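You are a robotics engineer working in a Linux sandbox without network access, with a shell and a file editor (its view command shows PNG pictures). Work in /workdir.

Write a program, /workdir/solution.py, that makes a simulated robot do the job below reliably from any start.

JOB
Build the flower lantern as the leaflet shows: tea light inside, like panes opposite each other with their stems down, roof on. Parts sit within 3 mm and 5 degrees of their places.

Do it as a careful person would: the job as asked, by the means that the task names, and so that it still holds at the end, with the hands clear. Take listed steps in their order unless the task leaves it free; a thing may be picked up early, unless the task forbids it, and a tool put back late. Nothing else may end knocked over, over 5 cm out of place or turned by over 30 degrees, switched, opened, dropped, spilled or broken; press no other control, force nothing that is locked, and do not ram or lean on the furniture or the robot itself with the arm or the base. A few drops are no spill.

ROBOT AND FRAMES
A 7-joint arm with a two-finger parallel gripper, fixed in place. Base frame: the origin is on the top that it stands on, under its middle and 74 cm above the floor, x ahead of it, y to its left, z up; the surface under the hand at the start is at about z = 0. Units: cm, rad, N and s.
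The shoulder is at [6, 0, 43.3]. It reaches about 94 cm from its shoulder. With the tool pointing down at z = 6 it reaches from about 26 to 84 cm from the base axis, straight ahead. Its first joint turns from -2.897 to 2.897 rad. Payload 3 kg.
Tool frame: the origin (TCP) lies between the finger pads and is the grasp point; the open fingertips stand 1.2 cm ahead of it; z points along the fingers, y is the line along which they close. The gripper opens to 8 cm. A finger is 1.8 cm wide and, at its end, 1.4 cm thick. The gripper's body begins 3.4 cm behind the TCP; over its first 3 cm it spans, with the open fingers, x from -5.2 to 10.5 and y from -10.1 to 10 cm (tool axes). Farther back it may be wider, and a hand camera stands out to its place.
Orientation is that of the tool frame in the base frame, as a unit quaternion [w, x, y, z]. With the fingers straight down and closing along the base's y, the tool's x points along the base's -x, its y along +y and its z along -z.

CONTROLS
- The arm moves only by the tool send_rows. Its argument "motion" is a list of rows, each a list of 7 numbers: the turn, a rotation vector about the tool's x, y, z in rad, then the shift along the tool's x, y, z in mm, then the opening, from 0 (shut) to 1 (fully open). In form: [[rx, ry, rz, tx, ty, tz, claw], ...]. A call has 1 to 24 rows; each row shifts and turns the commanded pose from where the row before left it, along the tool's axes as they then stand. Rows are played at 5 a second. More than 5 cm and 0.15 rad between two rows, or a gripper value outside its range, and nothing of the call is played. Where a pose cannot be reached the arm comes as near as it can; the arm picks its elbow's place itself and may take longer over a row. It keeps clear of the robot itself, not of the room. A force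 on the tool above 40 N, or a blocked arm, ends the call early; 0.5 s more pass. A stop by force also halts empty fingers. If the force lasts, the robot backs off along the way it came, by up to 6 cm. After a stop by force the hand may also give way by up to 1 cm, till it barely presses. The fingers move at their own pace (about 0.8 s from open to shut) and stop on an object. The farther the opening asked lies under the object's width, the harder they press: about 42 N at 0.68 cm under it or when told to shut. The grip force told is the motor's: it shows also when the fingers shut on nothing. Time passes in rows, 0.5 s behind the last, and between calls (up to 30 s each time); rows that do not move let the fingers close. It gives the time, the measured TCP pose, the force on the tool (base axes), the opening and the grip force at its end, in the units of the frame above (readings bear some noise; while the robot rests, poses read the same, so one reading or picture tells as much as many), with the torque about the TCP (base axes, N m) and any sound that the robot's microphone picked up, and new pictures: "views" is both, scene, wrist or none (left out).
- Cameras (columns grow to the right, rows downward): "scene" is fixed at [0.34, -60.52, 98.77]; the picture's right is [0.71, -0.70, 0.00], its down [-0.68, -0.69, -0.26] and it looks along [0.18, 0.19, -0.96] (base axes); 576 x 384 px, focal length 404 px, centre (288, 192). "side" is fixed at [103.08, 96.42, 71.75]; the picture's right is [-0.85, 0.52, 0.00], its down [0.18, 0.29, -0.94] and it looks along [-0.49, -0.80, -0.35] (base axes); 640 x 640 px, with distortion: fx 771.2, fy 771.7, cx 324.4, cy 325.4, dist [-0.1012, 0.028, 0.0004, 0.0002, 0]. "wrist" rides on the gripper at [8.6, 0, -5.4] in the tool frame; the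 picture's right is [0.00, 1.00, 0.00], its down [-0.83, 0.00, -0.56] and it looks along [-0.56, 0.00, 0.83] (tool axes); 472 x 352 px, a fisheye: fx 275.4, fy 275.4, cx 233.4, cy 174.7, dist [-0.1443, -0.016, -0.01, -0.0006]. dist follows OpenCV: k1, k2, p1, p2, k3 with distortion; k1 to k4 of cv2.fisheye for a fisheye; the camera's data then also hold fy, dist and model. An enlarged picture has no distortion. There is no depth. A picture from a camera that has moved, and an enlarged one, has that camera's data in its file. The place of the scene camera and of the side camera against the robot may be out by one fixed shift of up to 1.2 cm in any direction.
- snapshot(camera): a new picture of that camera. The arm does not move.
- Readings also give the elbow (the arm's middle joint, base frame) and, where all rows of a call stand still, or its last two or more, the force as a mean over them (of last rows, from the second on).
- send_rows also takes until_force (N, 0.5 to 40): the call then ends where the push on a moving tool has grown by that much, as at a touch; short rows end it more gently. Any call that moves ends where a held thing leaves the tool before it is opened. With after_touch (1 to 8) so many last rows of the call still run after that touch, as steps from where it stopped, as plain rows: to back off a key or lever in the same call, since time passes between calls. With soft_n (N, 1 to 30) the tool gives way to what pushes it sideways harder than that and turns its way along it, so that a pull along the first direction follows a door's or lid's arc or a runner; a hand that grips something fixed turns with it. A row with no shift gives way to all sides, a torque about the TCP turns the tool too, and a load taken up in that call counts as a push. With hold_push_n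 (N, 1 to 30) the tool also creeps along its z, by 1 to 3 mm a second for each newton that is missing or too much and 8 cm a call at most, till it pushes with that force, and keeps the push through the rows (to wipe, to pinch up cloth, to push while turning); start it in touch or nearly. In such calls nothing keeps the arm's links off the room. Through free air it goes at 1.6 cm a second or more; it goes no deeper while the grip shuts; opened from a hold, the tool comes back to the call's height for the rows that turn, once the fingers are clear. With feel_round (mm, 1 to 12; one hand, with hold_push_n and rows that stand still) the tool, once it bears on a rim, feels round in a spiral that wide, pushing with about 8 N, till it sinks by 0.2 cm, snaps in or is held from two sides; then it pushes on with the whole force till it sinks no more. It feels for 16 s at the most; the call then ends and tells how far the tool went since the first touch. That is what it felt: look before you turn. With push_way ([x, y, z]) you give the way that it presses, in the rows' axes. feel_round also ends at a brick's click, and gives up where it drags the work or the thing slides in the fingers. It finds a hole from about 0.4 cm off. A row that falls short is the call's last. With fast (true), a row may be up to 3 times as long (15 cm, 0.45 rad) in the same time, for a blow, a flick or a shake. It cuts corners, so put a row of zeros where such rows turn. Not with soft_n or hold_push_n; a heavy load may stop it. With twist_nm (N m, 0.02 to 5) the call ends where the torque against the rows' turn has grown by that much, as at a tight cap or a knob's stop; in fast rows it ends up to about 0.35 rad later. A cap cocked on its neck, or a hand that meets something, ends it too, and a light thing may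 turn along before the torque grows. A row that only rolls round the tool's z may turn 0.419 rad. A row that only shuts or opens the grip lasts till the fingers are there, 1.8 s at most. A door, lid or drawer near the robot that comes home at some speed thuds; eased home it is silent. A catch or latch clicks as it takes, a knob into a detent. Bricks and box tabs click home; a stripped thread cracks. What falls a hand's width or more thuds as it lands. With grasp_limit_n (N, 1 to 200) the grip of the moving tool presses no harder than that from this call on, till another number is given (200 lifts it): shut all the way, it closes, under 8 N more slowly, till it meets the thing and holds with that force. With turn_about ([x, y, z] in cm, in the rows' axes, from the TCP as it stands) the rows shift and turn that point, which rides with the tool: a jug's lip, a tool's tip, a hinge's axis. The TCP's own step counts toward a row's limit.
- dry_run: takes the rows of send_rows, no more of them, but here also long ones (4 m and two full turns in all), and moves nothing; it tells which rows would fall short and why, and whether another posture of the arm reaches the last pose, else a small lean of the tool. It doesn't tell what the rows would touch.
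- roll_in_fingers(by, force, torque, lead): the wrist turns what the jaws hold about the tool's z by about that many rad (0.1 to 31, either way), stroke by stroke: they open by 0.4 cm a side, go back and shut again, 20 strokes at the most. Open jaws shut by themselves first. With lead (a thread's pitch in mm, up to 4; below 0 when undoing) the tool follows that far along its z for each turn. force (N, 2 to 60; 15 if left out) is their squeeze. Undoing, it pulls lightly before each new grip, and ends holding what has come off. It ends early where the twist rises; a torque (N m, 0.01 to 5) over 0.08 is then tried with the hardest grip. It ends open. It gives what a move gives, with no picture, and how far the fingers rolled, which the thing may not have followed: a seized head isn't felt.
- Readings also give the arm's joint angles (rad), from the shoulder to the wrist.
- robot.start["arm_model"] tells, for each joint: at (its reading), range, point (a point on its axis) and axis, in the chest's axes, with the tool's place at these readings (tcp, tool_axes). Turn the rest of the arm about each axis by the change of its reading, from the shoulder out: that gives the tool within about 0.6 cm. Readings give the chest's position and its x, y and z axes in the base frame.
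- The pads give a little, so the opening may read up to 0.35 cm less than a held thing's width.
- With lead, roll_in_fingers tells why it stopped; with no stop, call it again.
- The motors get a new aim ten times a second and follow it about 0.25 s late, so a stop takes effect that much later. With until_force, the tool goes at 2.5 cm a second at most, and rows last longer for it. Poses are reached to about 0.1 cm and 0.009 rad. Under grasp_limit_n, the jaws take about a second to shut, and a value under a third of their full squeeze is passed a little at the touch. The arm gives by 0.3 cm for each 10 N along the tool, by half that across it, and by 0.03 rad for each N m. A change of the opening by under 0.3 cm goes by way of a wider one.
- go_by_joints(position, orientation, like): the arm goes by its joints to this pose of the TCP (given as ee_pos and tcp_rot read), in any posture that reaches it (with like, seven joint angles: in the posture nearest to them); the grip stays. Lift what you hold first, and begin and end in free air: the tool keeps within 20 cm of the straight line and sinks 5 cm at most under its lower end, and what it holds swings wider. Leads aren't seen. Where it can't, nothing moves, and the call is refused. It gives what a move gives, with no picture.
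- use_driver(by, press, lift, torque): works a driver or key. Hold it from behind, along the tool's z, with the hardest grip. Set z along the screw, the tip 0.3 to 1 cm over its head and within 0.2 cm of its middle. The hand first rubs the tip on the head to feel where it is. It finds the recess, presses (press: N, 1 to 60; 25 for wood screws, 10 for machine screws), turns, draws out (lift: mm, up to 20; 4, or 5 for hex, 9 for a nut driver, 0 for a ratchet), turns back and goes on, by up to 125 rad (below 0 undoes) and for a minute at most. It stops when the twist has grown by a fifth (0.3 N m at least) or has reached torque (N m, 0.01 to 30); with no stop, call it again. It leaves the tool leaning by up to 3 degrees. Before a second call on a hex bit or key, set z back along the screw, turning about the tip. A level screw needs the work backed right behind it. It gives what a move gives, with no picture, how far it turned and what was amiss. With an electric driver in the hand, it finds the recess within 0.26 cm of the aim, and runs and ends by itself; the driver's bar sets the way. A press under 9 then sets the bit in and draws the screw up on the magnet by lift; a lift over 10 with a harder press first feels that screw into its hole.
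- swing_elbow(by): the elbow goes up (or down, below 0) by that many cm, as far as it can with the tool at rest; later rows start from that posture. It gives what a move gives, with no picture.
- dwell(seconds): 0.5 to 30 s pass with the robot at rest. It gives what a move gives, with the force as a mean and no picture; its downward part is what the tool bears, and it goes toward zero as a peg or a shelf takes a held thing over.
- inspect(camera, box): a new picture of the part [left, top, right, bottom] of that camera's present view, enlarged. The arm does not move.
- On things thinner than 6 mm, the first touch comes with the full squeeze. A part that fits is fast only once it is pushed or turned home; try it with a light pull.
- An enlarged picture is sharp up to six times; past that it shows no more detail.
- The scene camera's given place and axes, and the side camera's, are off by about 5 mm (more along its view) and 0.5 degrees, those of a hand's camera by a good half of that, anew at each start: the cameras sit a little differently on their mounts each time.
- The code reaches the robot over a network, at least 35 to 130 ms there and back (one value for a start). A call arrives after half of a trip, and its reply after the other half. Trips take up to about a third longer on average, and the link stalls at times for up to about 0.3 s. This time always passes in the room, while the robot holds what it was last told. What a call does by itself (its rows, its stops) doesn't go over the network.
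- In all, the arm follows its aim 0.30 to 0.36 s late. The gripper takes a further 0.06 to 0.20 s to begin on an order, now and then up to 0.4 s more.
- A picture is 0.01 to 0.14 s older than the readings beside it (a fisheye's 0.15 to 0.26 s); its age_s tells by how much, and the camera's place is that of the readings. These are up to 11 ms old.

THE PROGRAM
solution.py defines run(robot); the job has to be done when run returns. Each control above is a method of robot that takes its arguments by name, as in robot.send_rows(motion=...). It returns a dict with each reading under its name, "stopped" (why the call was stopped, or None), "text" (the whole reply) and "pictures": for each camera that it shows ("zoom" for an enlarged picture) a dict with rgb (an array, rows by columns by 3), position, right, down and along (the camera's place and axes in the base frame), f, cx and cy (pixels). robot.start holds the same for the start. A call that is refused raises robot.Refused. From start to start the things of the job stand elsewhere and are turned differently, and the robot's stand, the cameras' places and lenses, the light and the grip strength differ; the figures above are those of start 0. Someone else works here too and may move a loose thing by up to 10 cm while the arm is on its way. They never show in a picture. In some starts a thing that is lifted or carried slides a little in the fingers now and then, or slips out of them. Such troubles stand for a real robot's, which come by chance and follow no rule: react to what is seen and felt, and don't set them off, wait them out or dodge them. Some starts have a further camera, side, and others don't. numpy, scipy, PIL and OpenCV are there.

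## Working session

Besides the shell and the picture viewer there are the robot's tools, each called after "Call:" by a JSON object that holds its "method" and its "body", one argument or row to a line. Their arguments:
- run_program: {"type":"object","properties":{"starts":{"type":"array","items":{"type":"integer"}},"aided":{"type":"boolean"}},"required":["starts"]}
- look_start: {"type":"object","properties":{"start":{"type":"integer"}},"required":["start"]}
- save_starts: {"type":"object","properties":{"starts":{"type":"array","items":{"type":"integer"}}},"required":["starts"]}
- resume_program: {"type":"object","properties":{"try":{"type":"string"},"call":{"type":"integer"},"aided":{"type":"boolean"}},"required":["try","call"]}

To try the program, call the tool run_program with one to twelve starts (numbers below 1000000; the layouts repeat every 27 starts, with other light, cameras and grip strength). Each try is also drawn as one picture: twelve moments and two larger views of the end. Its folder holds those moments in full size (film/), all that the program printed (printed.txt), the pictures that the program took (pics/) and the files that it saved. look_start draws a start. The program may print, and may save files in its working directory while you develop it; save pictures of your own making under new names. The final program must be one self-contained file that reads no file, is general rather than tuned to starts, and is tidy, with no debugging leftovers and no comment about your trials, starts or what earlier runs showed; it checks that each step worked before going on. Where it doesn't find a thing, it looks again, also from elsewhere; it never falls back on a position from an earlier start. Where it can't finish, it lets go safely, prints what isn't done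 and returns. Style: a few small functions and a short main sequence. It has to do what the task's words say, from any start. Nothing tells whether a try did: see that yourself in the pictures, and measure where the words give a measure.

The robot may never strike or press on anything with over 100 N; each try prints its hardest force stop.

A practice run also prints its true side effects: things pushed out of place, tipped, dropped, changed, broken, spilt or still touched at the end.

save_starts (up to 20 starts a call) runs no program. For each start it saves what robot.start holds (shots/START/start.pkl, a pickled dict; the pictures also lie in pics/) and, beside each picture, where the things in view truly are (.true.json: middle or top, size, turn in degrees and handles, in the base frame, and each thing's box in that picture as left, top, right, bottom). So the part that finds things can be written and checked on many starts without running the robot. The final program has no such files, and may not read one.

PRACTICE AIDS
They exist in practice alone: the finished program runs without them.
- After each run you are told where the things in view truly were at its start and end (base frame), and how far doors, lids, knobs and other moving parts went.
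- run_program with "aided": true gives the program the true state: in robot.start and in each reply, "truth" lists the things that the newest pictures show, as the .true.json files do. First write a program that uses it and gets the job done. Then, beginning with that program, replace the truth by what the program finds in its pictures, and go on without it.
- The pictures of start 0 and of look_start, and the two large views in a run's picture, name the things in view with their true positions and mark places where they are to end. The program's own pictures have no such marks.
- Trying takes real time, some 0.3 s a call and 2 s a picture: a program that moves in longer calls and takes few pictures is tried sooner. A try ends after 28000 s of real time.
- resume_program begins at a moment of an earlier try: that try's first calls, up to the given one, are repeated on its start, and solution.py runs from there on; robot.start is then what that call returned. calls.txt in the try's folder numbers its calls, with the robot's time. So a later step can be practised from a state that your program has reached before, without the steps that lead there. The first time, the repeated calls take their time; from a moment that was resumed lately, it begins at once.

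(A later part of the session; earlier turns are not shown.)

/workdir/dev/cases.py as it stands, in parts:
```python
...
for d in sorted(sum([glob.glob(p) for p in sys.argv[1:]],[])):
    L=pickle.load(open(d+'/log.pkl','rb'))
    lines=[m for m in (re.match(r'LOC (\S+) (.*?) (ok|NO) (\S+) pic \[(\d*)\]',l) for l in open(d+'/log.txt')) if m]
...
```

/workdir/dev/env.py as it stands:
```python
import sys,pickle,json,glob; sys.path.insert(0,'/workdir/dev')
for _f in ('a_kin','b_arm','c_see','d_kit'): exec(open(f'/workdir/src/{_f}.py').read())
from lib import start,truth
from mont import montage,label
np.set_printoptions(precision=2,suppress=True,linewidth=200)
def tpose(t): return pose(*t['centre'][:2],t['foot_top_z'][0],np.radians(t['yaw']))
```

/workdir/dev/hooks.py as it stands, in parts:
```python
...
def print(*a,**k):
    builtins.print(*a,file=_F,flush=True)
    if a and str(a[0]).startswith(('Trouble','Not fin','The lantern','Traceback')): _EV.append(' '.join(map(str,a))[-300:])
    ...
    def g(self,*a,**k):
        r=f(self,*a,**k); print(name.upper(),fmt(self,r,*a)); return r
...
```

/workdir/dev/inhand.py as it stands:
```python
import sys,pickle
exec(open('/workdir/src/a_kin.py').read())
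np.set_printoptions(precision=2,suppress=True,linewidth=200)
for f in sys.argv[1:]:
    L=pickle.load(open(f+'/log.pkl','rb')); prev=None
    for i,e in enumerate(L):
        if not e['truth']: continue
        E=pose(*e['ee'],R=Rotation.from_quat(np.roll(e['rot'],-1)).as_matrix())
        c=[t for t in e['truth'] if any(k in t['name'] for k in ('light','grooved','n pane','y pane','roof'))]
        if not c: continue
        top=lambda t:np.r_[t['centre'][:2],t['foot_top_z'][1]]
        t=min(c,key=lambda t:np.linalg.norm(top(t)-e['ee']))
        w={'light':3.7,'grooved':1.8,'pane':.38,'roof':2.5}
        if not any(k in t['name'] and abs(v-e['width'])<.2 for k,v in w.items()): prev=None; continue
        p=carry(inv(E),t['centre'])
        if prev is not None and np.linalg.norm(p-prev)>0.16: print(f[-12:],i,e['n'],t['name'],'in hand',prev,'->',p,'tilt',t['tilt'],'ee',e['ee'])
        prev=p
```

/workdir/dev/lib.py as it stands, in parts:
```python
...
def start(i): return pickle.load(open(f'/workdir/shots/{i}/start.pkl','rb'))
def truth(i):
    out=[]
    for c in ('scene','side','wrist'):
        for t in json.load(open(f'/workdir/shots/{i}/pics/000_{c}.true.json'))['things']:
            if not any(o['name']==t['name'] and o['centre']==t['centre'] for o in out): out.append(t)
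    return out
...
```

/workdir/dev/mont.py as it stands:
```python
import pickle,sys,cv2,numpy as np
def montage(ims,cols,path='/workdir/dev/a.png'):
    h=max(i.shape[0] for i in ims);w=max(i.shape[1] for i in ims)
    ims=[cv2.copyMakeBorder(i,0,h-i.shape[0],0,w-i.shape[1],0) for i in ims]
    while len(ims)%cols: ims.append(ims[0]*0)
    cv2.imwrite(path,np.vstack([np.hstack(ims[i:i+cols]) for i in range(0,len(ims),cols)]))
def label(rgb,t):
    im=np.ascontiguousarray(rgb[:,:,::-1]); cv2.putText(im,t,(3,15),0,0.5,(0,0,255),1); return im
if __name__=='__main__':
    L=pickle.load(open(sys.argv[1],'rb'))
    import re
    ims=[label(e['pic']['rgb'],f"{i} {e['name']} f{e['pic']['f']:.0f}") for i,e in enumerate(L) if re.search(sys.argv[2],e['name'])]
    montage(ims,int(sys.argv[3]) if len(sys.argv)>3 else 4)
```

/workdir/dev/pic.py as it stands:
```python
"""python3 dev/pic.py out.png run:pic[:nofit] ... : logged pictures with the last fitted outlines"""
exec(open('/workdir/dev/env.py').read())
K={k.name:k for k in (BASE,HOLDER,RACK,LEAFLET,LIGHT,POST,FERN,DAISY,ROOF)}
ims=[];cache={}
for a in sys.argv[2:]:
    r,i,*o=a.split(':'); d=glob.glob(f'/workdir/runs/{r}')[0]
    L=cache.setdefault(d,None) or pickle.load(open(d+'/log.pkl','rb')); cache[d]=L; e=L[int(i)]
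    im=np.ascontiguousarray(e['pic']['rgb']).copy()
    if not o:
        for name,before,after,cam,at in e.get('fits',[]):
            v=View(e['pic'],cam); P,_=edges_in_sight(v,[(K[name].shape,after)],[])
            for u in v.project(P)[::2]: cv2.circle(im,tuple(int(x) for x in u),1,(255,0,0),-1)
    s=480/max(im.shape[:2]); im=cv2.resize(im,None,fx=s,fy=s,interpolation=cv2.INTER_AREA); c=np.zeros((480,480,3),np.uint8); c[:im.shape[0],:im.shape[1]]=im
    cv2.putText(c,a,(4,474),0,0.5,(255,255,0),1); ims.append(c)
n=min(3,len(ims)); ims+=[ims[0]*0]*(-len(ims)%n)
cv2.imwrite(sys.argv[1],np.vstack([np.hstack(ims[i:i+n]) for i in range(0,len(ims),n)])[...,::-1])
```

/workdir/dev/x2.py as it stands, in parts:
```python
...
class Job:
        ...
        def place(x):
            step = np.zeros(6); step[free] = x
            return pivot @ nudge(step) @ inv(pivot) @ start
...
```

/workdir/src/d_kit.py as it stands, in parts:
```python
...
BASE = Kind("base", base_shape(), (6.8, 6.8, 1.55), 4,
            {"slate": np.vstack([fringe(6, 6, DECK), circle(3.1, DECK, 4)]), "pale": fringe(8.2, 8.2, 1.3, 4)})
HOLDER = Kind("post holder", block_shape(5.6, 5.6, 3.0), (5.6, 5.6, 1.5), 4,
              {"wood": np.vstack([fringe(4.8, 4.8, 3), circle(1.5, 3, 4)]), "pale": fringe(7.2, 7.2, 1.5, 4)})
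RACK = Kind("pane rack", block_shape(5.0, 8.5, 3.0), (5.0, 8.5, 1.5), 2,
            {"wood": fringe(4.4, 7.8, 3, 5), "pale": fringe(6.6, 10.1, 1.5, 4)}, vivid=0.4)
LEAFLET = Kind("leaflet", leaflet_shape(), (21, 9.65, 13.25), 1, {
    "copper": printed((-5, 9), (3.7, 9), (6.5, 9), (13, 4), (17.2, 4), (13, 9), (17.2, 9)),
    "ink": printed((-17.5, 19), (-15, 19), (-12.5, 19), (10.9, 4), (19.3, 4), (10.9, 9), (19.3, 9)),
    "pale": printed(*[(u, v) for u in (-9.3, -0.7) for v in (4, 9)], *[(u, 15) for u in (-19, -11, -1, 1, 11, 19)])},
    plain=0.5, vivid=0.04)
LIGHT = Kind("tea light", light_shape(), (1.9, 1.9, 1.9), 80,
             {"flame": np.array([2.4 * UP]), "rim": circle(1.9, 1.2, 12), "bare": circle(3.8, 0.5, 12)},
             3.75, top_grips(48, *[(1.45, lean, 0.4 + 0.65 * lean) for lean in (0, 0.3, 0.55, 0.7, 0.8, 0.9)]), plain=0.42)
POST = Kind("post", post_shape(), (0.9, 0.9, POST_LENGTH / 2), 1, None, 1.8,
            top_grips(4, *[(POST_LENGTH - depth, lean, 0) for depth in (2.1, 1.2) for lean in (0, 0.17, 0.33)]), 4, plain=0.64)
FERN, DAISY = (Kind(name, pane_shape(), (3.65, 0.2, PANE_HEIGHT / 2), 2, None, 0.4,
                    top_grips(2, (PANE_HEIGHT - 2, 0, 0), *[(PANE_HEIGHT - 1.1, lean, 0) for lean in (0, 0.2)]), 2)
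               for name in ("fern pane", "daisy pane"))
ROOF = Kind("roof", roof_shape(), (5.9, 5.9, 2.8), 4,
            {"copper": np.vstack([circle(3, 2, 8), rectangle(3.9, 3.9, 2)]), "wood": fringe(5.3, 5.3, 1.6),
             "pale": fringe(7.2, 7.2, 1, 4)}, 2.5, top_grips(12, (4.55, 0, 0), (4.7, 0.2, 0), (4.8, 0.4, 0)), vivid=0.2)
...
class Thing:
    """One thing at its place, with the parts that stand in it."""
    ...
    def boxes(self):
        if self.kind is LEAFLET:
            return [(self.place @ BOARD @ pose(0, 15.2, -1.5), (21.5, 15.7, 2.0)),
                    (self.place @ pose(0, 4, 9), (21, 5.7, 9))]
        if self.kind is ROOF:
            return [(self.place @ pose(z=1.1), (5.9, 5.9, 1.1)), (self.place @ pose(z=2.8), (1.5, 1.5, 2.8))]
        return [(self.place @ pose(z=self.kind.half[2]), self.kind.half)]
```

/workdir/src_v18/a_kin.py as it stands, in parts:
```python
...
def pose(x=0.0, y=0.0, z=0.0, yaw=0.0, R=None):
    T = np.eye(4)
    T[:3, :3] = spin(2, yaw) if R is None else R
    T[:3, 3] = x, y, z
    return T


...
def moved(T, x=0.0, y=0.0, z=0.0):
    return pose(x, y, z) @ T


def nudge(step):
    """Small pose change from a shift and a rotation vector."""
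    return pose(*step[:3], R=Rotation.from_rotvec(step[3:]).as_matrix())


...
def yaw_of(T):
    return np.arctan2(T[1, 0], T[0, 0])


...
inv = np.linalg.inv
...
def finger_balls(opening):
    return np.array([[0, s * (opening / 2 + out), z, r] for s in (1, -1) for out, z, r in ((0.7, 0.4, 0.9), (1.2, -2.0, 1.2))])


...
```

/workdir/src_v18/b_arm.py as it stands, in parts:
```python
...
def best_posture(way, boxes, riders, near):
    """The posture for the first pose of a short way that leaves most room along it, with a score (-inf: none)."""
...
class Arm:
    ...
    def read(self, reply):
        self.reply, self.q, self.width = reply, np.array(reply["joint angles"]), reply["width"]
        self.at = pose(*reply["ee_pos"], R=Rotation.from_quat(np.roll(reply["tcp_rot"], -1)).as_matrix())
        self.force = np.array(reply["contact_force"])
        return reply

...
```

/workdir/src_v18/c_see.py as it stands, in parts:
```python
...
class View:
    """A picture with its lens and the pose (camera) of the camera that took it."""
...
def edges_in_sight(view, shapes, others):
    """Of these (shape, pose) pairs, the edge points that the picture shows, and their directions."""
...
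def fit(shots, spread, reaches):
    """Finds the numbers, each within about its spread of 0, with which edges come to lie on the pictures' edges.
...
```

Call:
{"method": "run_program", "body": {
  "starts": [3001,6022,5019,20007,21011,22017,23022,24020,25004,26012],
  "aided": true
}}

```text
start 3001: the program ran to its end; ended at 590 s after 418 calls; force stops 0; side effects: none; picture: runs/018_start3001/film.png
truly, at the start (base frame, cm): slate lantern base middle [42.6, -29.6, 1.6], turned -67.0 degrees; battery tea light middle [83.3, -34.6, 1.9], turned -19.0 degrees; grooved post middle [21.9, -22.1, 7.2], turned -6.0 degrees; grooved post middle [22.6, -16.2, 7.2], turned 84.0 degrees; grooved post middle [27.9, -22.8, 7.2], turned 84.0 degrees; grooved post middle [28.5, -16.8, 7.2], turned 174.0 degrees; fern pane middle [66.1, -23.8, 6.1], turned -8.0 degrees; daisy pane middle [66.7, -19.4, 6.1], turned -8.0 degrees; fern pane middle [67.3, -15.0, 6.1], turned -8.0 degrees; daisy pane middle [68.0, -10.7, 6.1], turned -8.0 degrees; lantern roof middle [9.4, -24.3, 2.8], turned 4.0 degrees; post holder middle [25.2, -19.5, 1.5], turned -6.0 degrees; pane holder middle [67.0, -17.2, 1.5], turned -8.0 degrees
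truly, at the end (base frame, cm): slate lantern base middle [42.6, -29.6, 1.6], turned -67.0 degrees; battery tea light middle [42.6, -29.5, 4.5], turned 80.0 degrees; grooved post middle [48.0, -31.9, 7.1], turned 113.0 degrees; grooved post middle [37.0, -27.4, 7.1], turned -67.0 degrees; grooved post middle [44.8, -24.1, 7.1], turned -157.0 degrees; grooved post middle [40.3, -35.1, 7.1], turned 23.0 degrees; fern pane middle [44.1, -33.5, 7.9], turned 22.0 degrees; daisy pane middle [46.4, -27.9, 7.9], turned -67.0 degrees; fern pane middle [40.9, -25.8, 7.9], turned 23.0 degrees; daisy pane middle [38.6, -31.3, 7.9], turned -67.0 degrees; lantern roof middle [42.6, -29.6, 15.1], turned -157.0 degrees; post holder middle [25.2, -19.5, 1.5], turned -6.0 degrees; pane holder middle [67.0, -17.2, 1.5], turned -8.0 degrees; lantern leaflet middle [39.6, 9.6, 13.3], turned 9.0 degrees
Trouble: the tea light can't be gripped so that it can be set in
Trouble: the tea light can't be gripped so that it can be set in
The lantern is built.

start 6022: the program ran to its end; ended at 516 s after 344 calls; force stops 0; side effects: none; picture: runs/018_start6022/film.png
truly, at the start (base frame, cm): slate lantern base middle [36.9, -35.5, 1.6], turned 177.0 degrees; battery tea light middle [40.4, -20.4, 1.9], turned -174.0 degrees; grooved post middle [19.1, -13.2, 7.2], turned -27.0 degrees; grooved post middle [21.8, -7.8, 7.2], turned 63.0 degrees; grooved post middle [24.4, -15.9, 7.2], turned 63.0 degrees; grooved post middle [27.1, -10.6, 7.2], turned 153.0 degrees; fern pane middle [68.6, -18.2, 6.1], turned 33.0 degrees; daisy pane middle [66.2, -14.5, 6.1], turned 33.0 degrees; fern pane middle [63.8, -10.9, 6.1], turned 33.0 degrees; daisy pane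 middle [61.4, -7.2, 6.1], turned 33.0 degrees; lantern roof middle [8.0, -25.8, 2.8], turned -1.0 degrees; post holder middle [23.1, -11.9, 1.5], turned -27.0 degrees
truly, at the end (base frame, cm): slate lantern base middle [36.9, -35.5, 1.6], turned 177.0 degrees; battery tea light middle [36.9, -35.6, 4.5], turned -177.0 degrees; grooved post middle [40.9, -39.9, 7.1], turned 87.0 degrees; grooved post middle [33.0, -31.1, 7.1], turned -93.0 degrees; grooved post middle [41.4, -31.6, 7.1], turned 177.0 degrees; grooved post middle [32.5, -39.5, 7.1], turned -3.0 degrees; fern pane middle [36.7, -39.7, 7.9], turned -3.0 degrees; daisy pane middle [41.2, -35.7, 7.9], turned 87.0 degrees; fern pane middle [37.2, -31.4, 7.9], turned -3.0 degrees; daisy pane middle [32.8, -35.3, 7.9], turned -93.0 degrees; lantern roof middle [37.0, -35.4, 15.1], turned -93.0 degrees; post holder middle [23.1, -11.9, 1.5], turned -27.0 degrees; pane holder middle [65.0, -12.7, 1.5], turned 33.0 degrees
The lantern is built.

start 5019: the program ran to its end; ended at 435 s after 303 calls; force stops 0; side effects: none; picture: runs/018_start5019/film.png
truly, at the start (base frame, cm): slate lantern base middle [40.5, -16.0, 1.6], turned -131.0 degrees; battery tea light middle [52.2, -28.4, 1.9], turned 4.0 degrees; grooved post middle [28.7, 1.0, 7.2], turned -35.0 degrees; grooved post middle [32.1, 5.9, 7.2], turned 55.0 degrees; grooved post middle [33.6, -2.5, 7.2], turned 55.0 degrees; grooved post middle [37.0, 2.4, 7.2], turned 145.0 degrees; fern pane middle [57.9, -35.8, 6.1], turned -49.0 degrees; daisy pane middle [61.3, -33.0, 6.1], turned -49.0 degrees; fern pane middle [64.6, -30.1, 6.1], turned -49.0 degrees; daisy pane middle [67.9, -27.2, 6.1], turned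 -49.0 degrees; lantern roof middle [26.3, 20.0, 2.8], turned -42.0 degrees; lantern leaflet middle [67.0, 0.7, 13.3], turned -48.0 degrees; post holder middle [32.9, 1.7, 1.5], turned -35.0 degrees
truly, at the end (base frame, cm): slate lantern base middle [40.5, -16.0, 1.6], turned -131.0 degrees; battery tea light middle [40.5, -16.0, 4.5], turned -7.0 degrees; grooved post middle [40.1, -10.1, 7.1], turned -131.0 degrees; grooved post middle [40.9, -21.9, 7.1], turned 49.0 degrees; grooved post middle [34.6, -16.4, 7.1], turned -41.0 degrees; grooved post middle [46.5, -15.6, 7.1], turned 139.0 degrees; fern pane middle [43.4, -12.9, 7.9], turned -41.0 degrees; daisy pane middle [37.3, -13.3, 7.9], turned -131.0 degrees; fern pane middle [37.8, -19.2, 7.9], turned -41.0 degrees; daisy pane middle [43.7, -18.8, 7.9], turned -131.0 degrees; lantern roof middle [40.5, -16.1, 15.1], turned -41.0 degrees; post holder middle [32.9, 1.7, 1.5], turned -35.0 degrees; lantern leaflet middle [67.0, 0.7, 13.3], turned -48.0 degrees; pane holder middle [62.9, -31.5, 1.5], turned -49.0 degrees
The lantern is built.

start 20007: the program ran to its end; ended at 472 s after 315 calls; force stops 0; side effects: none; picture: runs/018_start20007/film.png
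truly, at the start (base frame, cm): slate lantern base middle [20.1, -41.1, 1.6], turned -77.0 degrees; battery tea light middle [33.1, -41.4, 1.9], turned 162.0 degrees; grooved post middle [24.5, -19.2, 7.2], turned -100.0 degrees; grooved post middle [30.4, -20.3, 7.2], turned -10.0 degrees; grooved post middle [23.4, -25.1, 7.2], turned -10.0 degrees; grooved post middle [29.3, -26.2, 7.2], turned 80.0 degrees; fern pane middle [22.0, -65.1, 6.1], turned -76.0 degrees; daisy pane middle [26.3, -64.0, 6.1], turned -76.0 degrees; fern pane middle [30.5, -62.9, 6.1], turned -76.0 degrees; daisy pane middle [34.8, -61.8, 6.1], turned -76.0 degrees; lantern roof middle [25.3, -3.8, 2.8], turned -67.0 degrees; pane holder middle [28.4, -63.5, 1.5], turned -76.0 degrees; post holder middle [26.9, -22.7, 1.5], turned -100.0 degrees
truly, at the end (base frame, cm): slate lantern base middle [20.1, -41.1, 1.6], turned -77.0 degrees; battery tea light middle [20.1, -41.2, 4.5], turned 131.0 degrees; grooved post middle [23.3, -36.1, 7.1], turned -167.0 degrees; grooved post middle [15.1, -38.0, 7.1], turned -77.0 degrees; grooved post middle [25.2, -44.3, 7.1], turned 103.0 degrees; grooved post middle [17.0, -46.1, 7.1], turned 13.0 degrees; fern pane middle [19.2, -37.1, 7.9], turned 13.0 degrees; daisy pane middle [16.1, -42.1, 7.9], turned -77.0 degrees; fern pane middle [21.1, -45.2, 7.9], turned -167.0 degrees; daisy pane middle [24.2, -40.2, 7.9], turned -77.0 degrees; lantern roof middle [20.1, -41.1, 15.1], turned 103.0 degrees; post holder middle [26.9, -22.7, 1.5], turned -100.0 degrees; pane holder middle [28.4, -63.5, 1.5], turned -76.0 degrees; lantern leaflet middle [54.0, -40.2, 13.3], turned -84.0 degrees
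Trouble: the tea light isn't where it was
The lantern is built.

start 21011: the program ran to its end; ended at 465 s after 304 calls; force stops 0; side effects: none; picture: runs/018_start21011/film.png
truly, at the start (base frame, cm): slate lantern base middle [37.6, 8.9, 1.6], turned 177.0 degrees; battery tea light middle [51.8, 26.4, 1.9], turned -138.0 degrees; grooved post middle [18.1, 15.3, 7.2], turned -14.0 degrees; grooved post middle [19.6, 21.2, 7.2], turned 76.0 degrees; grooved post middle [24.0, 13.9, 7.2], turned 76.0 degrees; grooved post middle [25.4, 19.7, 7.2], turned 166.0 degrees; fern pane middle [66.9, 7.4, 6.1], turned 13.0 degrees; daisy pane middle [65.9, 11.6, 6.1], turned 13.0 degrees; fern pane middle [64.9, 15.9, 6.1], turned 13.0 degrees; daisy pane middle [63.9, 20.2, 6.1], turned 13.0 degrees; lantern roof middle [6.4, 32.4, 2.8], turned -6.0 degrees; lantern leaflet middle [39.8, 47.3, 13.3], turned 6.0 degrees; post holder middle [21.8, 17.5, 1.5], turned -14.0 degrees
truly, at the end (base frame, cm): slate lantern base middle [37.6, 8.9, 1.6], turned 177.0 degrees; battery tea light middle [37.6, 9.0, 4.5], turned -92.0 degrees; grooved post middle [41.6, 4.5, 7.1], turned 87.0 degrees; grooved post middle [42.0, 12.9, 7.1], turned 177.0 degrees; grooved post middle [33.6, 13.4, 7.1], turned -94.0 degrees; grooved post middle [33.2, 5.0, 7.1], turned -3.0 degrees; fern pane middle [37.3, 4.7, 7.9], turned -4.0 degrees; daisy pane middle [33.4, 9.1, 7.9], turned -93.0 degrees; fern pane middle [37.9, 13.1, 7.9], turned -3.0 degrees; daisy pane middle [41.8, 8.7, 7.9], turned 87.0 degrees; lantern roof middle [37.6, 9.0, 15.1], turned -3.0 degrees; post holder middle [21.7, 17.5, 1.5], turned -14.0 degrees; pane holder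 middle [65.4, 13.8, 1.5], turned 13.0 degrees; lantern leaflet middle [39.8, 47.3, 13.3], turned 6.0 degrees
The lantern is built.

start 22017: the program ran to its end; ended at 497 s after 337 calls; force stops 0; side effects: none; picture: runs/018_start22017/film.png
truly, at the start (base frame, cm): slate lantern base middle [28.7, -40.2, 1.6], turned -47.0 degrees; battery tea light middle [12.9, -54.9, 1.9], turned 93.0 degrees; grooved post middle [8.5, -23.1, 7.2], turned -96.0 degrees; grooved post middle [14.5, -23.7, 7.2], turned -6.0 degrees; grooved post middle [7.9, -29.1, 7.2], turned -6.0 degrees; grooved post middle [13.9, -29.7, 7.2], turned 84.0 degrees; fern pane middle [19.4, -61.6, 6.1], turned -77.0 degrees; daisy pane middle [23.7, -60.6, 6.1], turned -77.0 degrees; fern pane middle [28.0, -59.6, 6.1], turned -77.0 degrees; daisy pane middle [32.3, -58.6, 6.1], turned -77.0 degrees; lantern roof middle [24.5, -3.5, 2.8], turned -108.0 degrees; post holder middle [11.2, -26.4, 1.5], turned -96.0 degrees
truly, at the end (base frame, cm): slate lantern base middle [28.7, -40.2, 1.6], turned -47.0 degrees; battery tea light middle [28.6, -40.2, 4.5], turned 124.0 degrees; grooved post middle [22.8, -40.0, 7.1], turned -47.0 degrees; grooved post middle [34.7, -40.5, 7.1], turned 133.0 degrees; grooved post middle [29.0, -34.3, 7.1], turned -137.0 degrees; grooved post middle [28.5, -46.2, 7.1], turned 43.0 degrees; fern pane middle [25.9, -37.1, 7.9], turned -137.0 degrees; daisy pane middle [25.7, -43.1, 7.9], turned -47.0 degrees; fern pane middle [31.5, -43.3, 7.9], turned -137.0 degrees; daisy pane middle [31.8, -37.4, 7.9], turned -47.0 degrees; lantern roof middle [28.6, -40.2, 15.1], turned 43.0 degrees; lantern leaflet middle [52.1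, -42.1, 13.3], turned -86.0 degrees; pane holder middle [25.9, -60.1, 1.5], turned -77.0 degrees; post holder middle [11.2, -26.4, 1.5], turned -96.0 degrees
The lantern is built.

start 23022: the program ran to its end; ended at 442 s after 305 calls; force stops 0; side effects: none; picture: runs/018_start23022/film.png
truly, at the start (base frame, cm): slate lantern base middle [34.4, 39.1, 1.6], turned 58.0 degrees; battery tea light middle [1.0, 72.3, 1.9], turned -132.0 degrees; grooved post middle [14.0, 27.7, 7.2], turned 106.0 degrees; grooved post middle [8.3, 26.0, 7.2], turned -164.0 degrees; grooved post middle [12.3, 33.4, 7.2], turned -164.0 degrees; grooved post middle [6.6, 31.7, 7.2], turned -74.0 degrees; fern pane middle [24.2, 65.6, 6.1], turned 121.0 degrees; daisy pane middle [20.4, 63.3, 6.1], turned 121.0 degrees; fern pane middle [16.7, 61.0, 6.1], turned 121.0 degrees; daisy pane middle [12.9, 58.8, 6.1], turned 121.0 degrees; lantern roof middle [28.6, 21.1, 2.8], turned 88.0 degrees; post holder middle [10.3, 29.7, 1.5], turned 106.0 degrees; pane holder middle [18.6, 62.2, 1.5], turned 121.0 degrees; lantern leaflet middle [-13.4, 50.3, 13.3], turned 90.0 degrees
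truly, at the end (base frame, cm): slate lantern base middle [34.4, 39.1, 1.6], turned 58.0 degrees; battery tea light middle [34.3, 39.2, 4.5], turned 169.0 degrees; grooved post middle [33.1, 44.9, 7.1], turned -122.0 degrees; grooved post middle [35.7, 33.4, 7.1], turned 58.0 degrees; grooved post middle [40.2, 40.4, 7.1], turned 148.0 degrees; grooved post middle [28.6, 37.8, 7.1], turned -32.0 degrees; fern pane middle [32.2, 35.6, 7.9], turned 148.0 degrees; daisy pane middle [38.0, 36.9, 7.9], turned 58.0 degrees; fern pane middle [36.6, 42.7, 7.9], turned 148.0 degrees; daisy pane middle [30.8, 41.3, 7.9], turned 57.0 degrees; lantern roof middle [34.3, 39.0, 15.1], turned 58.0 degrees; post holder middle [10.3, 29.7, 1.5], turned 106.0 degrees; pane holder middle [18.6, 62.2, 1.5], turned 121.0 degrees
The lantern is built.

start 24020: the program ran to its end; ended at 555 s after 388 calls; force stops 0; side effects: none; picture: runs/018_start24020/film.png
truly, at the start (base frame, cm): slate lantern base middle [41.8, -29.4, 1.6], turned 106.0 degrees; battery tea light middle [41.9, -16.2, 1.9], turned -102.0 degrees; grooved post middle [27.8, -15.8, 7.2], turned 18.0 degrees; grooved post middle [26.0, -10.1, 7.2], turned 108.0 degrees; grooved post middle [33.5, -14.0, 7.2], turned 108.0 degrees; grooved post middle [31.7, -8.3, 7.2], turned -162.0 degrees; fern pane middle [62.0, -18.9, 6.1], turned -7.0 degrees; daisy pane middle [62.5, -14.5, 6.1], turned -7.0 degrees; fern pane middle [63.1, -10.2, 6.1], turned -7.0 degrees; daisy pane middle [63.7, -5.8, 6.1], turned -7.0 degrees; lantern roof middle [6.9, -25.3, 2.8], turned 5.0 degrees; pane holder middle [62.8, -12.3, 1.5], turned -7.0 degrees; post holder middle [29.7, -12.0, 1.5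], turned 18.0 degrees; lantern leaflet middle [37.1, 16.0, 13.3], turned 13.0 degrees
truly, at the end (base frame, cm): slate lantern base middle [41.8, -29.4, 1.6], turned 106.0 degrees; battery tea light middle [41.7, -29.4, 4.5], turned -133.0 degrees; grooved post middle [47.0, -32.2, 7.1], turned 106.0 degrees; grooved post middle [36.6, -26.5, 7.1], turned -74.0 degrees; grooved post middle [44.6, -24.1, 7.1], turned -164.0 degrees; grooved post middle [38.9, -34.5, 7.1], turned 16.0 degrees; fern pane middle [43.0, -33.4, 7.9], turned 16.0 degrees; daisy pane middle [45.9, -28.2, 7.9], turned -74.0 degrees; fern pane middle [40.6, -25.3, 7.9], turned -163.0 degrees; daisy pane middle [37.7, -30.6, 7.9], turned -74.0 degrees; lantern roof middle [41.7, -29.3, 15.1], turned -164.0 degrees; post holder middle [29.7, -12.0, 1.5], turned 18.0 degrees; pane holder middle [62.8, -12.3, 1.5], turned -7.0 degrees
Trouble: the base isn't where it was
Trouble: the tea light isn't where it was
The lantern is built.

start 25004: the program ran to its end; ended at 492 s after 328 calls; force stops 0; side effects: none; picture: runs/018_start25004/film.png
truly, at the start (base frame, cm): slate lantern base middle [24.7, -38.5, 1.6], turned -80.0 degrees; battery tea light middle [28.3, -64.3, 1.9], turned -161.0 degrees; grooved post middle [20.1, -17.7, 7.2], turned -91.0 degrees; grooved post middle [26.1, -17.9, 7.2], turned -1.0 degrees; grooved post middle [20.0, -23.7, 7.2], turned -1.0 degrees; grooved post middle [26.0, -23.9, 7.2], turned 89.0 degrees; fern pane middle [6.9, -61.7, 6.1], turned -105.0 degrees; daisy pane middle [11.1, -62.8, 6.1], turned -105.0 degrees; fern pane middle [15.4, -64.0, 6.1], turned -105.0 degrees; daisy pane middle [19.6, -65.1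, 6.1], turned -105.0 degrees; lantern roof middle [31.2, -5.5, 2.8], turned -68.0 degrees; pane holder middle [13.2, -63.4, 1.5], turned -105.0 degrees
truly, at the end (base frame, cm): slate lantern base middle [24.7, -38.5, 1.6], turned -80.0 degrees; battery tea light middle [24.7, -38.5, 4.5], turned -158.0 degrees; grooved post middle [28.1, -33.7, 7.1], turned -170.0 degrees; grooved post middle [19.8, -35.2, 7.1], turned -80.0 degrees; grooved post middle [29.6, -41.9, 7.1], turned 100.0 degrees; grooved post middle [21.3, -43.4, 7.1], turned 10.0 degrees; fern pane middle [23.9, -34.4, 7.9], turned 11.0 degrees; daisy pane middle [20.5, -39.4, 7.9], turned -80.0 degrees; fern pane middle [25.4, -42.7, 7.9], turned -170.0 degrees; daisy pane middle [28.8, -37.9, 7.9], turned -80.0 degrees; lantern roof middle [24.7, -38.6, 15.1], turned 10.0 degrees; post holder middle [23.0, -20.8, 1.5], turned -91.0 degrees; lantern leaflet middle [52.7, -47.4, 13.3], turned -88.0 degrees; pane holder middle [13.2, -63.4, 1.5], turned -105.0 degrees
The lantern is built.

start 26012: the program ran to its end; ended at 465 s after 308 calls; force stops 0; side effects: none; picture: runs/018_start26012/film.png
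truly, at the start (base frame, cm): slate lantern base middle [42.9, -5.6, 1.6], turned 91.0 degrees; battery tea light middle [59.6, -14.3, 1.9], turned 38.0 degrees; grooved post middle [26.1, -19.8, 7.2], turned 30.0 degrees; grooved post middle [23.2, -14.6, 7.2], turned 120.0 degrees; grooved post middle [31.3, -16.9, 7.2], turned 120.0 degrees; grooved post middle [28.4, -11.7, 7.2], turned -150.0 degrees; fern pane middle [64.7, 6.6, 6.1], turned 34.0 degrees; daisy pane middle [62.2, 10.3, 6.1], turned 34.0 degrees; fern pane middle [59.8, 13.9, 6.1], turned 34.0 degrees; daisy pane middle [57.3, 17.6, 6.1], turned 34.0 degrees; lantern roof middle [16.9, -31.3, 2.8], turned 73.0 degrees; lantern leaflet middle [35.9, 22.9, 13.3], turned 34.0 degrees; pane holder middle [61.0, 12.1, 1.5], turned 34.0 degrees
truly, at the end (base frame, cm): slate lantern base middle [42.9, -5.6, 1.6], turned 91.0 degrees; battery tea light middle [42.8, -5.7, 4.5], turned 82.0 degrees; grooved post middle [47.0, -1.4, 7.1], turned -179.0 degrees; grooved post middle [38.6, -1.5, 7.1], turned -89.0 degrees; grooved post middle [47.1, -9.8, 7.1], turned 92.0 degrees; grooved post middle [38.7, -9.9, 7.1], turned 2.0 degrees; fern pane middle [43.0, -9.9, 7.9], turned 1.0 degrees; daisy pane middle [47.1, -5.6, 7.9], turned -89.0 degrees; fern pane middle [42.8, -1.5, 7.9], turned 1.0 degrees; daisy pane middle [38.6, -5.7, 7.9], turned -89.0 degrees; lantern roof middle [42.9, -5.6, 15.1], turned -178.0 degrees; post holder middle [27.2, -15.8, 1.5], turned 30.0 degrees; lantern leaflet middle [35.9, 22.9, 13.3], turned 34.0 degrees; pane holder middle [61.0, 12.1, 1.5], turned 34.0 degrees
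The lantern is built.
```

```bash
cd /workdir; cp -r src src_v18; for s in 20007 24020 3001; do echo == $s; grep -v '^  ' runs/018_start$s/log.txt | grep -B2 'Trouble' | cut -c1-190; done; grep 'PLAN_GRIP tea' runs/018_start3001/log.txt; python3 dev/sum.py runs/018_* | grep -v 'confirm' | cut -c1-150; python3 dev/inhand.py runs/018_* | cut -c1-160; grep -l 'leant\|hardest' runs/018_*/log.txt
```

```text
== 20007
PLAN_GRIP tea light h 1.9 lean 0.00 q [-0.83  0.66 -0.11  2.29  0.34  0.2   1.43]
LOC pick tea light NO 0.08 pic [19] f388 [ 33.2 -41.4   1.9] d [0. 0. 0.] [0. 0. 0.] ERR [-5.79  1.99 -0.  ] yaw -0.8 tilt 0
Trouble: the tea light isn't where it was
== 24020
LOC confirm leaflet ok 0.84 pic [8] f181 [36.5 16.6 13.5] d [-0.16  0.06  0.37] [0.    0.    0.004] ERR [-0.65  0.64  0.23] yaw -0.3 tilt 0
SURVEY missing []
Trouble: the base isn't where it was
--
PLAN_GRIP tea light h 1.9 lean 0.00 q [-0.56  0.57 -0.01  2.57 -0.69 -0.01 -2.11]
LOC pick tea light NO 0.08 pic [42] f389 [ 41.8 -16.2   1.9] d [0. 0. 0.] [0. 0. 0.] ERR [-8.67 -0.57 -0.  ] yaw 1.1 tilt 0
Trouble: the tea light isn't where it was
== 3001
LOC take_stock fern pane ok 0.82 pic [30] f516 [ 67.9 -10.7   6. ] d [-0.01 -0.   -0.  ] [ 0.    -0.002 -0.009] ERR [-0.09  0.03 -0.05] yaw -0.5 tilt 0
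READ_FLOWER True daisy pane [ 67.9 -10.7   6. ]
Trouble: the tea light can't be gripped so that it can be set in
--
LOC take_stock fern pane ok 0.85 pic [49] f514 [ 68.  -10.6   6. ] d [-0.02  0.01 -0.  ] [ 0.    -0.003 -0.008] ERR [-0.05  0.05 -0.05] yaw -0.4 tilt 0
READ_FLOWER True daisy pane [ 68.  -10.6   6. ]
Trouble: the tea light can't be gripped so that it can be set in
PLAN_GRIP tea light h 2.1 lean 0.80 q [-0.63  1.46  0.41  0.9   0.65  0.25  1.73]
miss 018_start26012 take_stock post 0.62 pic 13 f 645
at_home pane good 40 [0.62 0.73 0.73] 0.79 | bad 0 [] | maxerr 0.24
at_home post good 40 [0.9  0.91 0.92] 0.97 | bad 0 [] | maxerr 0.17
at_home roof good 10 [0.84 0.85 0.86] 0.88 | bad 0 [] | maxerr 0.15
at_home tea light good 10 [0.82 0.84 0.87] 0.89 | bad 0 [] | maxerr 0.28
pick pane good 40 [0.79 0.8  0.81] 0.85 | bad 0 [] | maxerr 0.18
pick post good 40 [0.89 0.92 0.93] 0.96 | bad 0 [] | maxerr 0.15
pick roof good 10 [0.64 0.73 0.74] 0.78 | bad 0 [] | maxerr 0.12
pick tea light good 10 [0.83 0.84 0.85] 0.88 | bad 2 [0.08 0.08] | maxerr 0.13
put base good 104 [0.72 0.75 0.76] 0.87 | bad 0 [] | maxerr 0.16
see_held pane good 80 [0.59 0.77 0.77] 0.87 | bad 0 [] | maxerr 0.23
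see_held post good 83 [0.74 0.84 0.86] 0.95 | bad 0 [] | maxerr 0.16
see_held roof good 20 [0.58 0.69 0.72] 0.875 | bad 0 [] | maxerr 0.27
see_held tea light good 21 [0.66 0.69 0.7 ] 0.8 | bad 0 [] | maxerr 0.18
take_stock pane good 57 [0.67 0.69 0.74] 0.85 | bad 0 [] | maxerr 0.21
take_stock pane rack good 14 [0.74 0.77 0.77] 0.83 | bad 0 [] | maxerr 0.10
take_stock post good 60 [0.62 0.75 0.75] 0.895 | bad 0 [] | maxerr 0.11
take_stock post holder good 14 [0.83 0.85 0.86] 0.88 | bad 0 [] | maxerr 0.10
8_start26012 18 53 battery tea light in hand [ 0.11  0.01 -0.13] -> [0.06 0.08 0.08] tilt 0 ee [42.96, -5.51, 8.08]
8_start26012 65 297 lantern roof in hand [0.18 0.02 1.69] -> [0.03 0.02 1.91] tilt 0 ee [42.91, -5.74, 21.01]
18_start3001 73 175 battery tea light in hand [ 0.51 -0.05  0.65] -> [0.36 0.04 0.69] tilt 0 ee [42.85, -30.33, 8.42]
```

```bash
cd /workdir; cat dev/t12.py | head -30; cat dev/lib.py | head -30; grep -n 'Trouble: the base' -B14 runs/018_start24020/log.txt | grep -v LOC | cut -c1-150; python3 dev/pic.py pics/a1.png 018_start24020:15:n 018_start24020:16:n 018_start24020:17:n 018_start24020:18:n 018_start24020:19:n 018_start24020:20:n
```

```text
exec(open('/workdir/dev/env.py').read())
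import time
N={'base':BASE,'light':LIGHT,'grooved':POST,'fern':FERN,'daisy':DAISY,'roof':ROOF,'leaflet':LEAFLET,'post holder':HOLDER,'pane holder':RACK}
def fingers(o): return np.array([[0, s * (o/2 + dy), z, r] for s in (1, -1) for dy, z, r in ((0.7, 0.4, 0.9), (1.2, -2.0, 1.2))])
RISE=4.4
for i in map(int,sys.argv[1:]):
    th=[Thing(next(k for n,k in N.items() if n in t['name']),tpose(t)) for t in truth(i)]
    B=th[0].place; q0=np.array(start(i)['joint angles']); out=[]; t0=time.time()
    socks=[B@pose(yaw=k*QUARTER)@pose(-PITCH,-PITCH,SOCKET_FLOOR) for k in range(4)]
    get=lambda k:sorted([t for t in th if t.kind is k],key=lambda t:-np.linalg.norm(t.place[:2,3]-SHOULDER[:2]))
    jobs=[(get(LIGHT)[0],[B@pose(z=DECK,yaw=k*np.pi/6) for k in range(12)],.5)]+[(p,socks,1.65) for p in get(POST)]
    jobs+=[(p,[B@pose(yaw=k*QUARTER)@pose(0,-PITCH,DECK,f) for f in (0,np.pi)],10.65) for p,k in zip(get(FERN)+get(DAISY),(0,2,1,3))]+[(get(ROOF)[0],[B@pose(z=EAVES-.95,yaw=k*QUARTER) for k in range(4)],.95)]
    for p,seats,entry in jobs:
        boxes=[b for t in th if t is not p for b in t.boxes()]
        picks=[]
        for g,c in p.kind.grips:
            T=p.place@g; s,q=best_posture([moved(T,z=RISE),T],boxes,fingers(p.kind.width+1.6),q0)
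            if q is not None and s>-9: picks.append((s-c,g,q))
        plans=[]
        for s,g,q in sorted(picks,key=lambda p:-p[0])[:6]:
            for k,seat in enumerate(seats):
                T=seat@g; s2,q2=best_posture([moved(T,z=entry+3.5),moved(T,z=entry/2),T],boxes,np.zeros((0,4)),q)
                if s2>-9: plans.append((s+s2,s,g,q,k,q2))
        if not plans: out.append(f'{p.kind.name[:3]} NONE({len(picks)})'); continue
        tot,s,g,q,k,q0=max(plans,key=lambda p:p[0]); p.place=seats[k]
        if p.kind is POST: socks.pop(k)
        out.append(f'{p.kind.name[:1]} {s:.2f}/{tot-s:.2f} h{g[2,3]:.1f} l{np.arcsin(g[2,0]):.1f}')
    print(i,'%.0fs'%(time.time()-t0),' | '.join(out),flush=True)
import pickle, json, numpy as np, cv2
def start(i): return pickle.load(open(f'/workdir/shots/{i}/start.pkl','rb'))
def truth(i):
    out=[]
    for c in ('scene','side','wrist'):
        for t in json.load(open(f'/workdir/shots/{i}/pics/000_{c}.true.json'))['things']:
            if not any(o['name']==t['name'] and o['centre']==t['centre'] for o in out): out.append(t)
    return out
def proj(p,X):
    X=np.asarray(X,float)-p['position']
    x,y,z=X@np.array(p['right']),X@np.array(p['down']),X@np.array(p['along'])
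    if p.get('model')=='fisheye':
        r=np.hypot(x,y); t=np.arctan2(r,z); k=p['dist']
        s=t*(1+k[0]*t**2+k[1]*t**4+k[2]*t**6+k[3]*t**8)/np.maximum(r,1e-9)
        a,b=x*s,y*s
    else:
        a,b=x/z,y/z
        if 'dist' in p:
            k=p['dist'];r2=a*a+b*b;s=1+k[0]*r2+k[1]*r2*r2+k[4]*r2**3
            a,b=a*s+2*k[2]*a*b+k[3]*(r2+2*a*a), b*s+k[2]*(r2+2*b*b)+2*k[3]*a*b
    return np.stack([p['f']*a+p['cx'],p.get('fy',p['f'])*b+p['cy']],-1)
def ortho(p,z,x0,x1,y0,y1,s):
    xs,ys=np.meshgrid(np.arange(x0,x1,1/s),np.arange(y1,y0,-1/s))
    uv=proj(p,np.stack([xs,ys,xs*0+z],-1)).astype(np.float32)
    return cv2.remap(p['rgb'],uv[...,0]-.5,uv[...,1]-.5,cv2.INTER_CUBIC)
28-COLOUR_MATCH leaflet 0.26 0.76 ERR [-0.48  0.61 -0.13] yaw -0.5 tilt 0
30-SURVEY missing []
31-   18 go_b 17.3 [54.66, -8.47, 28.65] F [-0.8 -0.1 -0.8] T [-0.01, -0.03, 0.03] w 8.01 0.0 q [-0.16  0.08  0.04  2.38 -0.34  0.74 -1.84] dq 0.01  
32-   19 go_b 19.4 [42.07, -32.55, 19.09] F [0.6 0.5 0.2] T [0.01, 0.01, -0.02] w 8.01 0.0 q [-0.72  0.28 -0.01  2.44  0.    0.42 -2.47] dq 0.00  
33-   20 dwel 20.4 [42.07, -32.54, 19.08] F [-0.   0.1 -0.1] T [-0.02, 0.0, -0.03] w 8.01 0.0  
34-   22 go_b 23.1 [42.27, -29.9, 19.14] F [ 0.6 -0.4 -0.5] T [0.03, 0.0, 0.01] w 8.01 0.1 q [-0.62  0.24 -0.07  2.5   0.03  0.4  -1.28] dq 0.04  
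35-   23 go_b 25.7 [42.25, -27.18, 19.11] F [ 0.2  0.6 -0.4] T [0.01, 0.05, 0.0] w 8.01 0.0 q [-0.57  0.21 -0.07  2.55  0.03  0.38 -0.07] dq 0.03  
36-   24 go_b 28.2 [42.05, -24.68, 19.17] F [ 0.2 -0.8  0. ] T [-0.01, -0.01, 0.0] w 8.01 0.0 q [-0.48  0.18 -0.11  2.6   0.05  0.36  1.12] dq 0.06  
37-   25 dwel 29.3 [42.05, -24.68, 19.17] F [0.1 0.  0.3] T [-0.01, -0.04, 0.03] w 8.01 0.1  
38-   27 go_b 31.4 [39.82, -26.09, 19.13] F [ 0.  -0.2 -0.5] T [0.0, -0.04, -0.03] w 8.01 0.1 q [-0.61  0.16 -0.04  2.64  0.02  0.35  0.38] dq 0.03  
39-   28 go_b 33.3 [37.64, -27.29, 19.13] F [0.3 0.  0.2] T [-0.01, 0.01, -0.01] w 8.01 0.1 q [-0.74  0.14  0.02  2.67 -0.01  0.34 -0.35] dq 0.06  
40-   29 dwel 34.4 [37.64, -27.29, 19.13] F [-0.1  0.2 -0. ] T [0.01, 0.02, 0.03] w 8.01 0.1  
41:Trouble: the base isn't where it was
```

View /workdir/pics/a1.png

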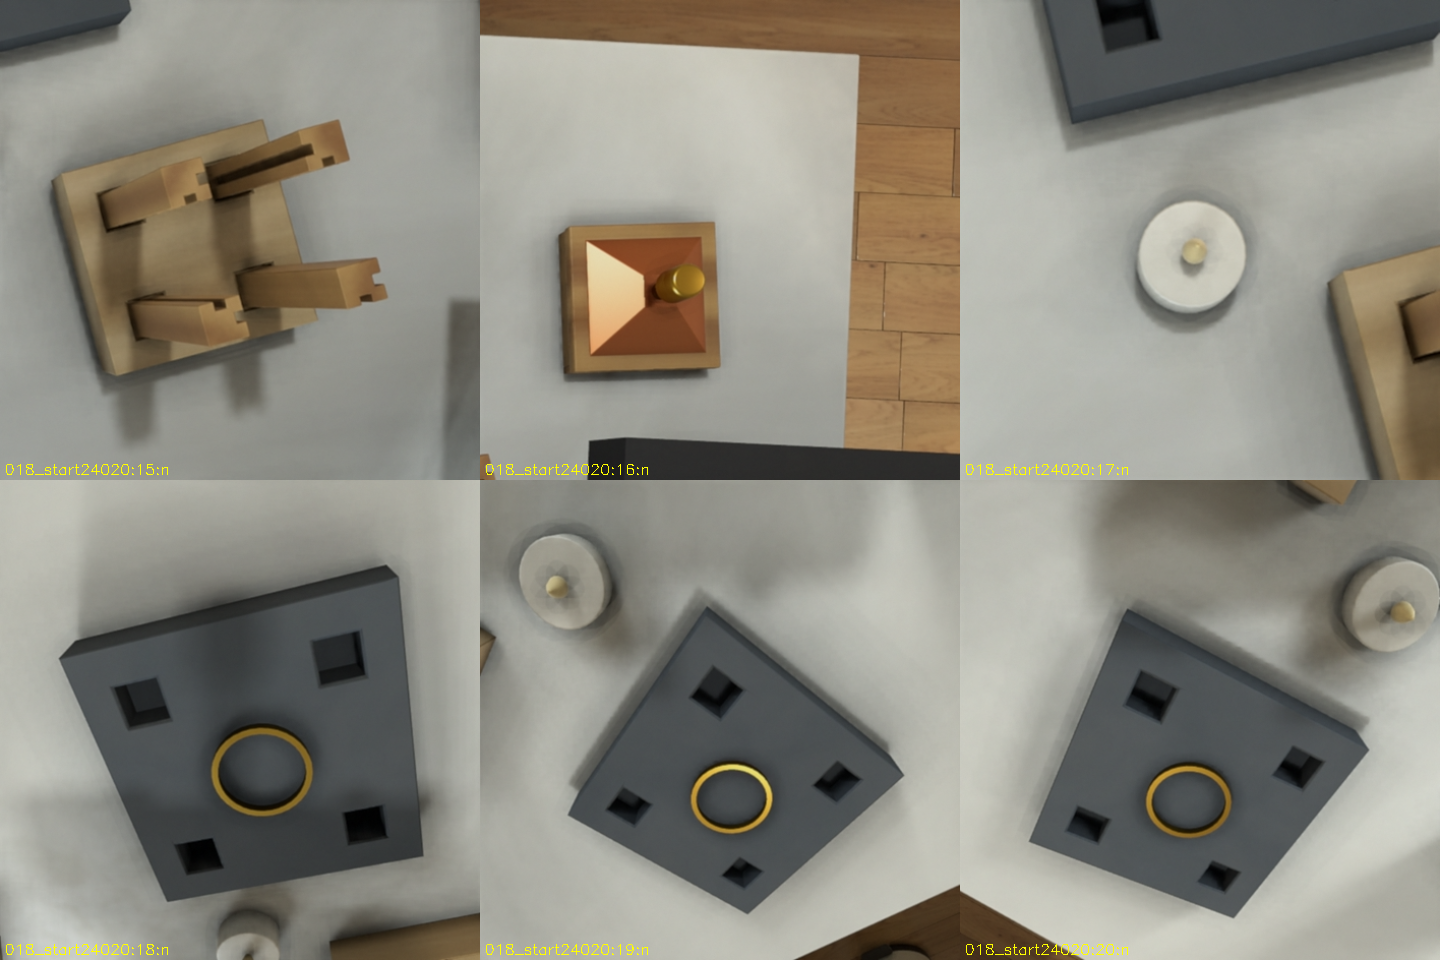

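```bash
cd /workdir; cat > dev/cal.py <<'EOF'
exec(open('/workdir/dev/env.py').read())
import re
rng=np.random.default_rng(0); res={}
V={'old':(20,16,12,8,5,3,2,2),'wide':(36,30,24,18,12,8,5,3,2,2),'wider':(48,40,32,24,18,12,8,5,3,2,2)}
for d in sorted(glob.glob('runs/018_*')):
    L=pickle.load(open(d+'/log.pkl','rb'))
    idx=[i for i,e in enumerate(L) if 'fits' not in e and e['name']=='zoom'][:3]
    tb=next(t for e in L for t in e['truth'] or [] if 'base' in t['name']); B0=tpose(tb)
    est=[f[2] for e in L[:idx[0]] for f in e.get('fits',[]) if f[0]=='base' and np.linalg.norm(f[2][:2,3]-B0[:2,3])<2][-1]; est=moved(est,z=-est[2,3])
    for k in range(4):
        B=est if k==0 else est@pose(*rng.normal(0,0.4,2),0,rng.normal(0,0.01)); E=np.eye(4) if k==0 else nudge(np.r_[rng.normal(0,0.25,3),rng.normal(0,0.004,3)])
        shift=lambda x:B@pose(x[6],x[7],0,x[8])@inv(B); shots=[]
        for i in idx:
            v=View(L[i]['pic']); v.camera=v.camera@E
            shots.append((v,*edges_in_sight(v,[(BASE.shape,B)],[]),lambda x,c=v.camera:c@inv(c@nudge(x[:6]))@shift(x)))
        for n,r in V.items():
            x,sh=fit(shots,[0.3]*3+[0.006]*3+[0.3,0.3,0.03],r); res.setdefault(n,[]).append(sh)
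            if k==0 and '24020' in d: print(n,sh,x,(est-B0)[:2,3])
for n in res: print(n,np.sort(res[n])[:10],np.median(res[n]))
EOF
python3 dev/cal.py
cat > dev/far.py <<'EOF'
exec(open('/workdir/dev/env.py').read())
N={'base':BASE,'light':LIGHT,'grooved':POST,'fern':FERN,'daisy':DAISY,'roof':ROOF,'leaflet':LEAFLET,'post holder':HOLDER,'pane holder':RACK}
for i in (4,16,3):
  th=[Thing(next(k for n,k in N.items() if n in t['name']),tpose(t)) for t in truth(i)]; p=th[1]; boxes=[b for t in th if t is not p for b in t.boxes()]; q0=np.array(start(i)['joint angles'])
  for ROOM in (92,200):
    r=[(best_posture([moved(p.place@g,z=4.4),p.place@g],boxes,finger_balls(5.45),q0)[0]-c,np.arcsin(g[2,0]),yaw_of(p.place@g)) for g,c in LIGHT.grips]
    r=sorted([x for x in r if x[0]>-9],reverse=True); print(i,ROOM,len(r),np.array(r[:4]).ravel())
EOF
python3 dev/far.py
```

```text
old 0.980455 [-0.16 -0.38 -0.32  0.01  0.    0.    0.3  -0.75  0.  ] [-0.4   0.78]
wide 0.9797644 [-0.16 -0.38 -0.32  0.01  0.    0.    0.3  -0.75  0.  ] [-0.4   0.78]
wider 0.9790469 [-0.16 -0.38 -0.32  0.01  0.    0.    0.3  -0.75  0.  ] [-0.4   0.78]
old [0.23 0.45 0.59 0.61 0.94 0.94 0.94 0.94 0.96 0.96] 0.9738618
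wide [0.94 0.94 0.94 0.94 0.95 0.96 0.96 0.96 0.97 0.97] 0.97552526
wider [0.94 0.94 0.94 0.94 0.95 0.96 0.96 0.96 0.97 0.97] 0.97649866
4 92 5 [-0.48  0.7   0.06 -0.49  0.8   0.06 -0.49  0.9   0.06 -0.5   0.9   0.19]
4 200 5 [-0.11  0.7   0.06 -0.17  0.8   0.06 -0.18  0.8   0.19 -0.19  0.9   0.19]
16 92 94 [ 0.14 -0.3   2.99  0.14 -0.3   2.86  0.13 -0.3   2.73  0.13 -0.3   2.6 ]
16 200 94 [ 0.22 -0.3  -2.77  0.22 -0.3  -2.9   0.22 -0.3  -2.64  0.22 -0.3  -3.03]
3 92 136 [ 0.31  0.    3.13  0.31  0.    3.    0.31  0.    2.87  0.29  0.   -3.02]
3 200 136 [ 0.32  0.   -1.84  0.32  0.   -1.71  0.32  0.   -1.58  0.31  0.    3.13]
```

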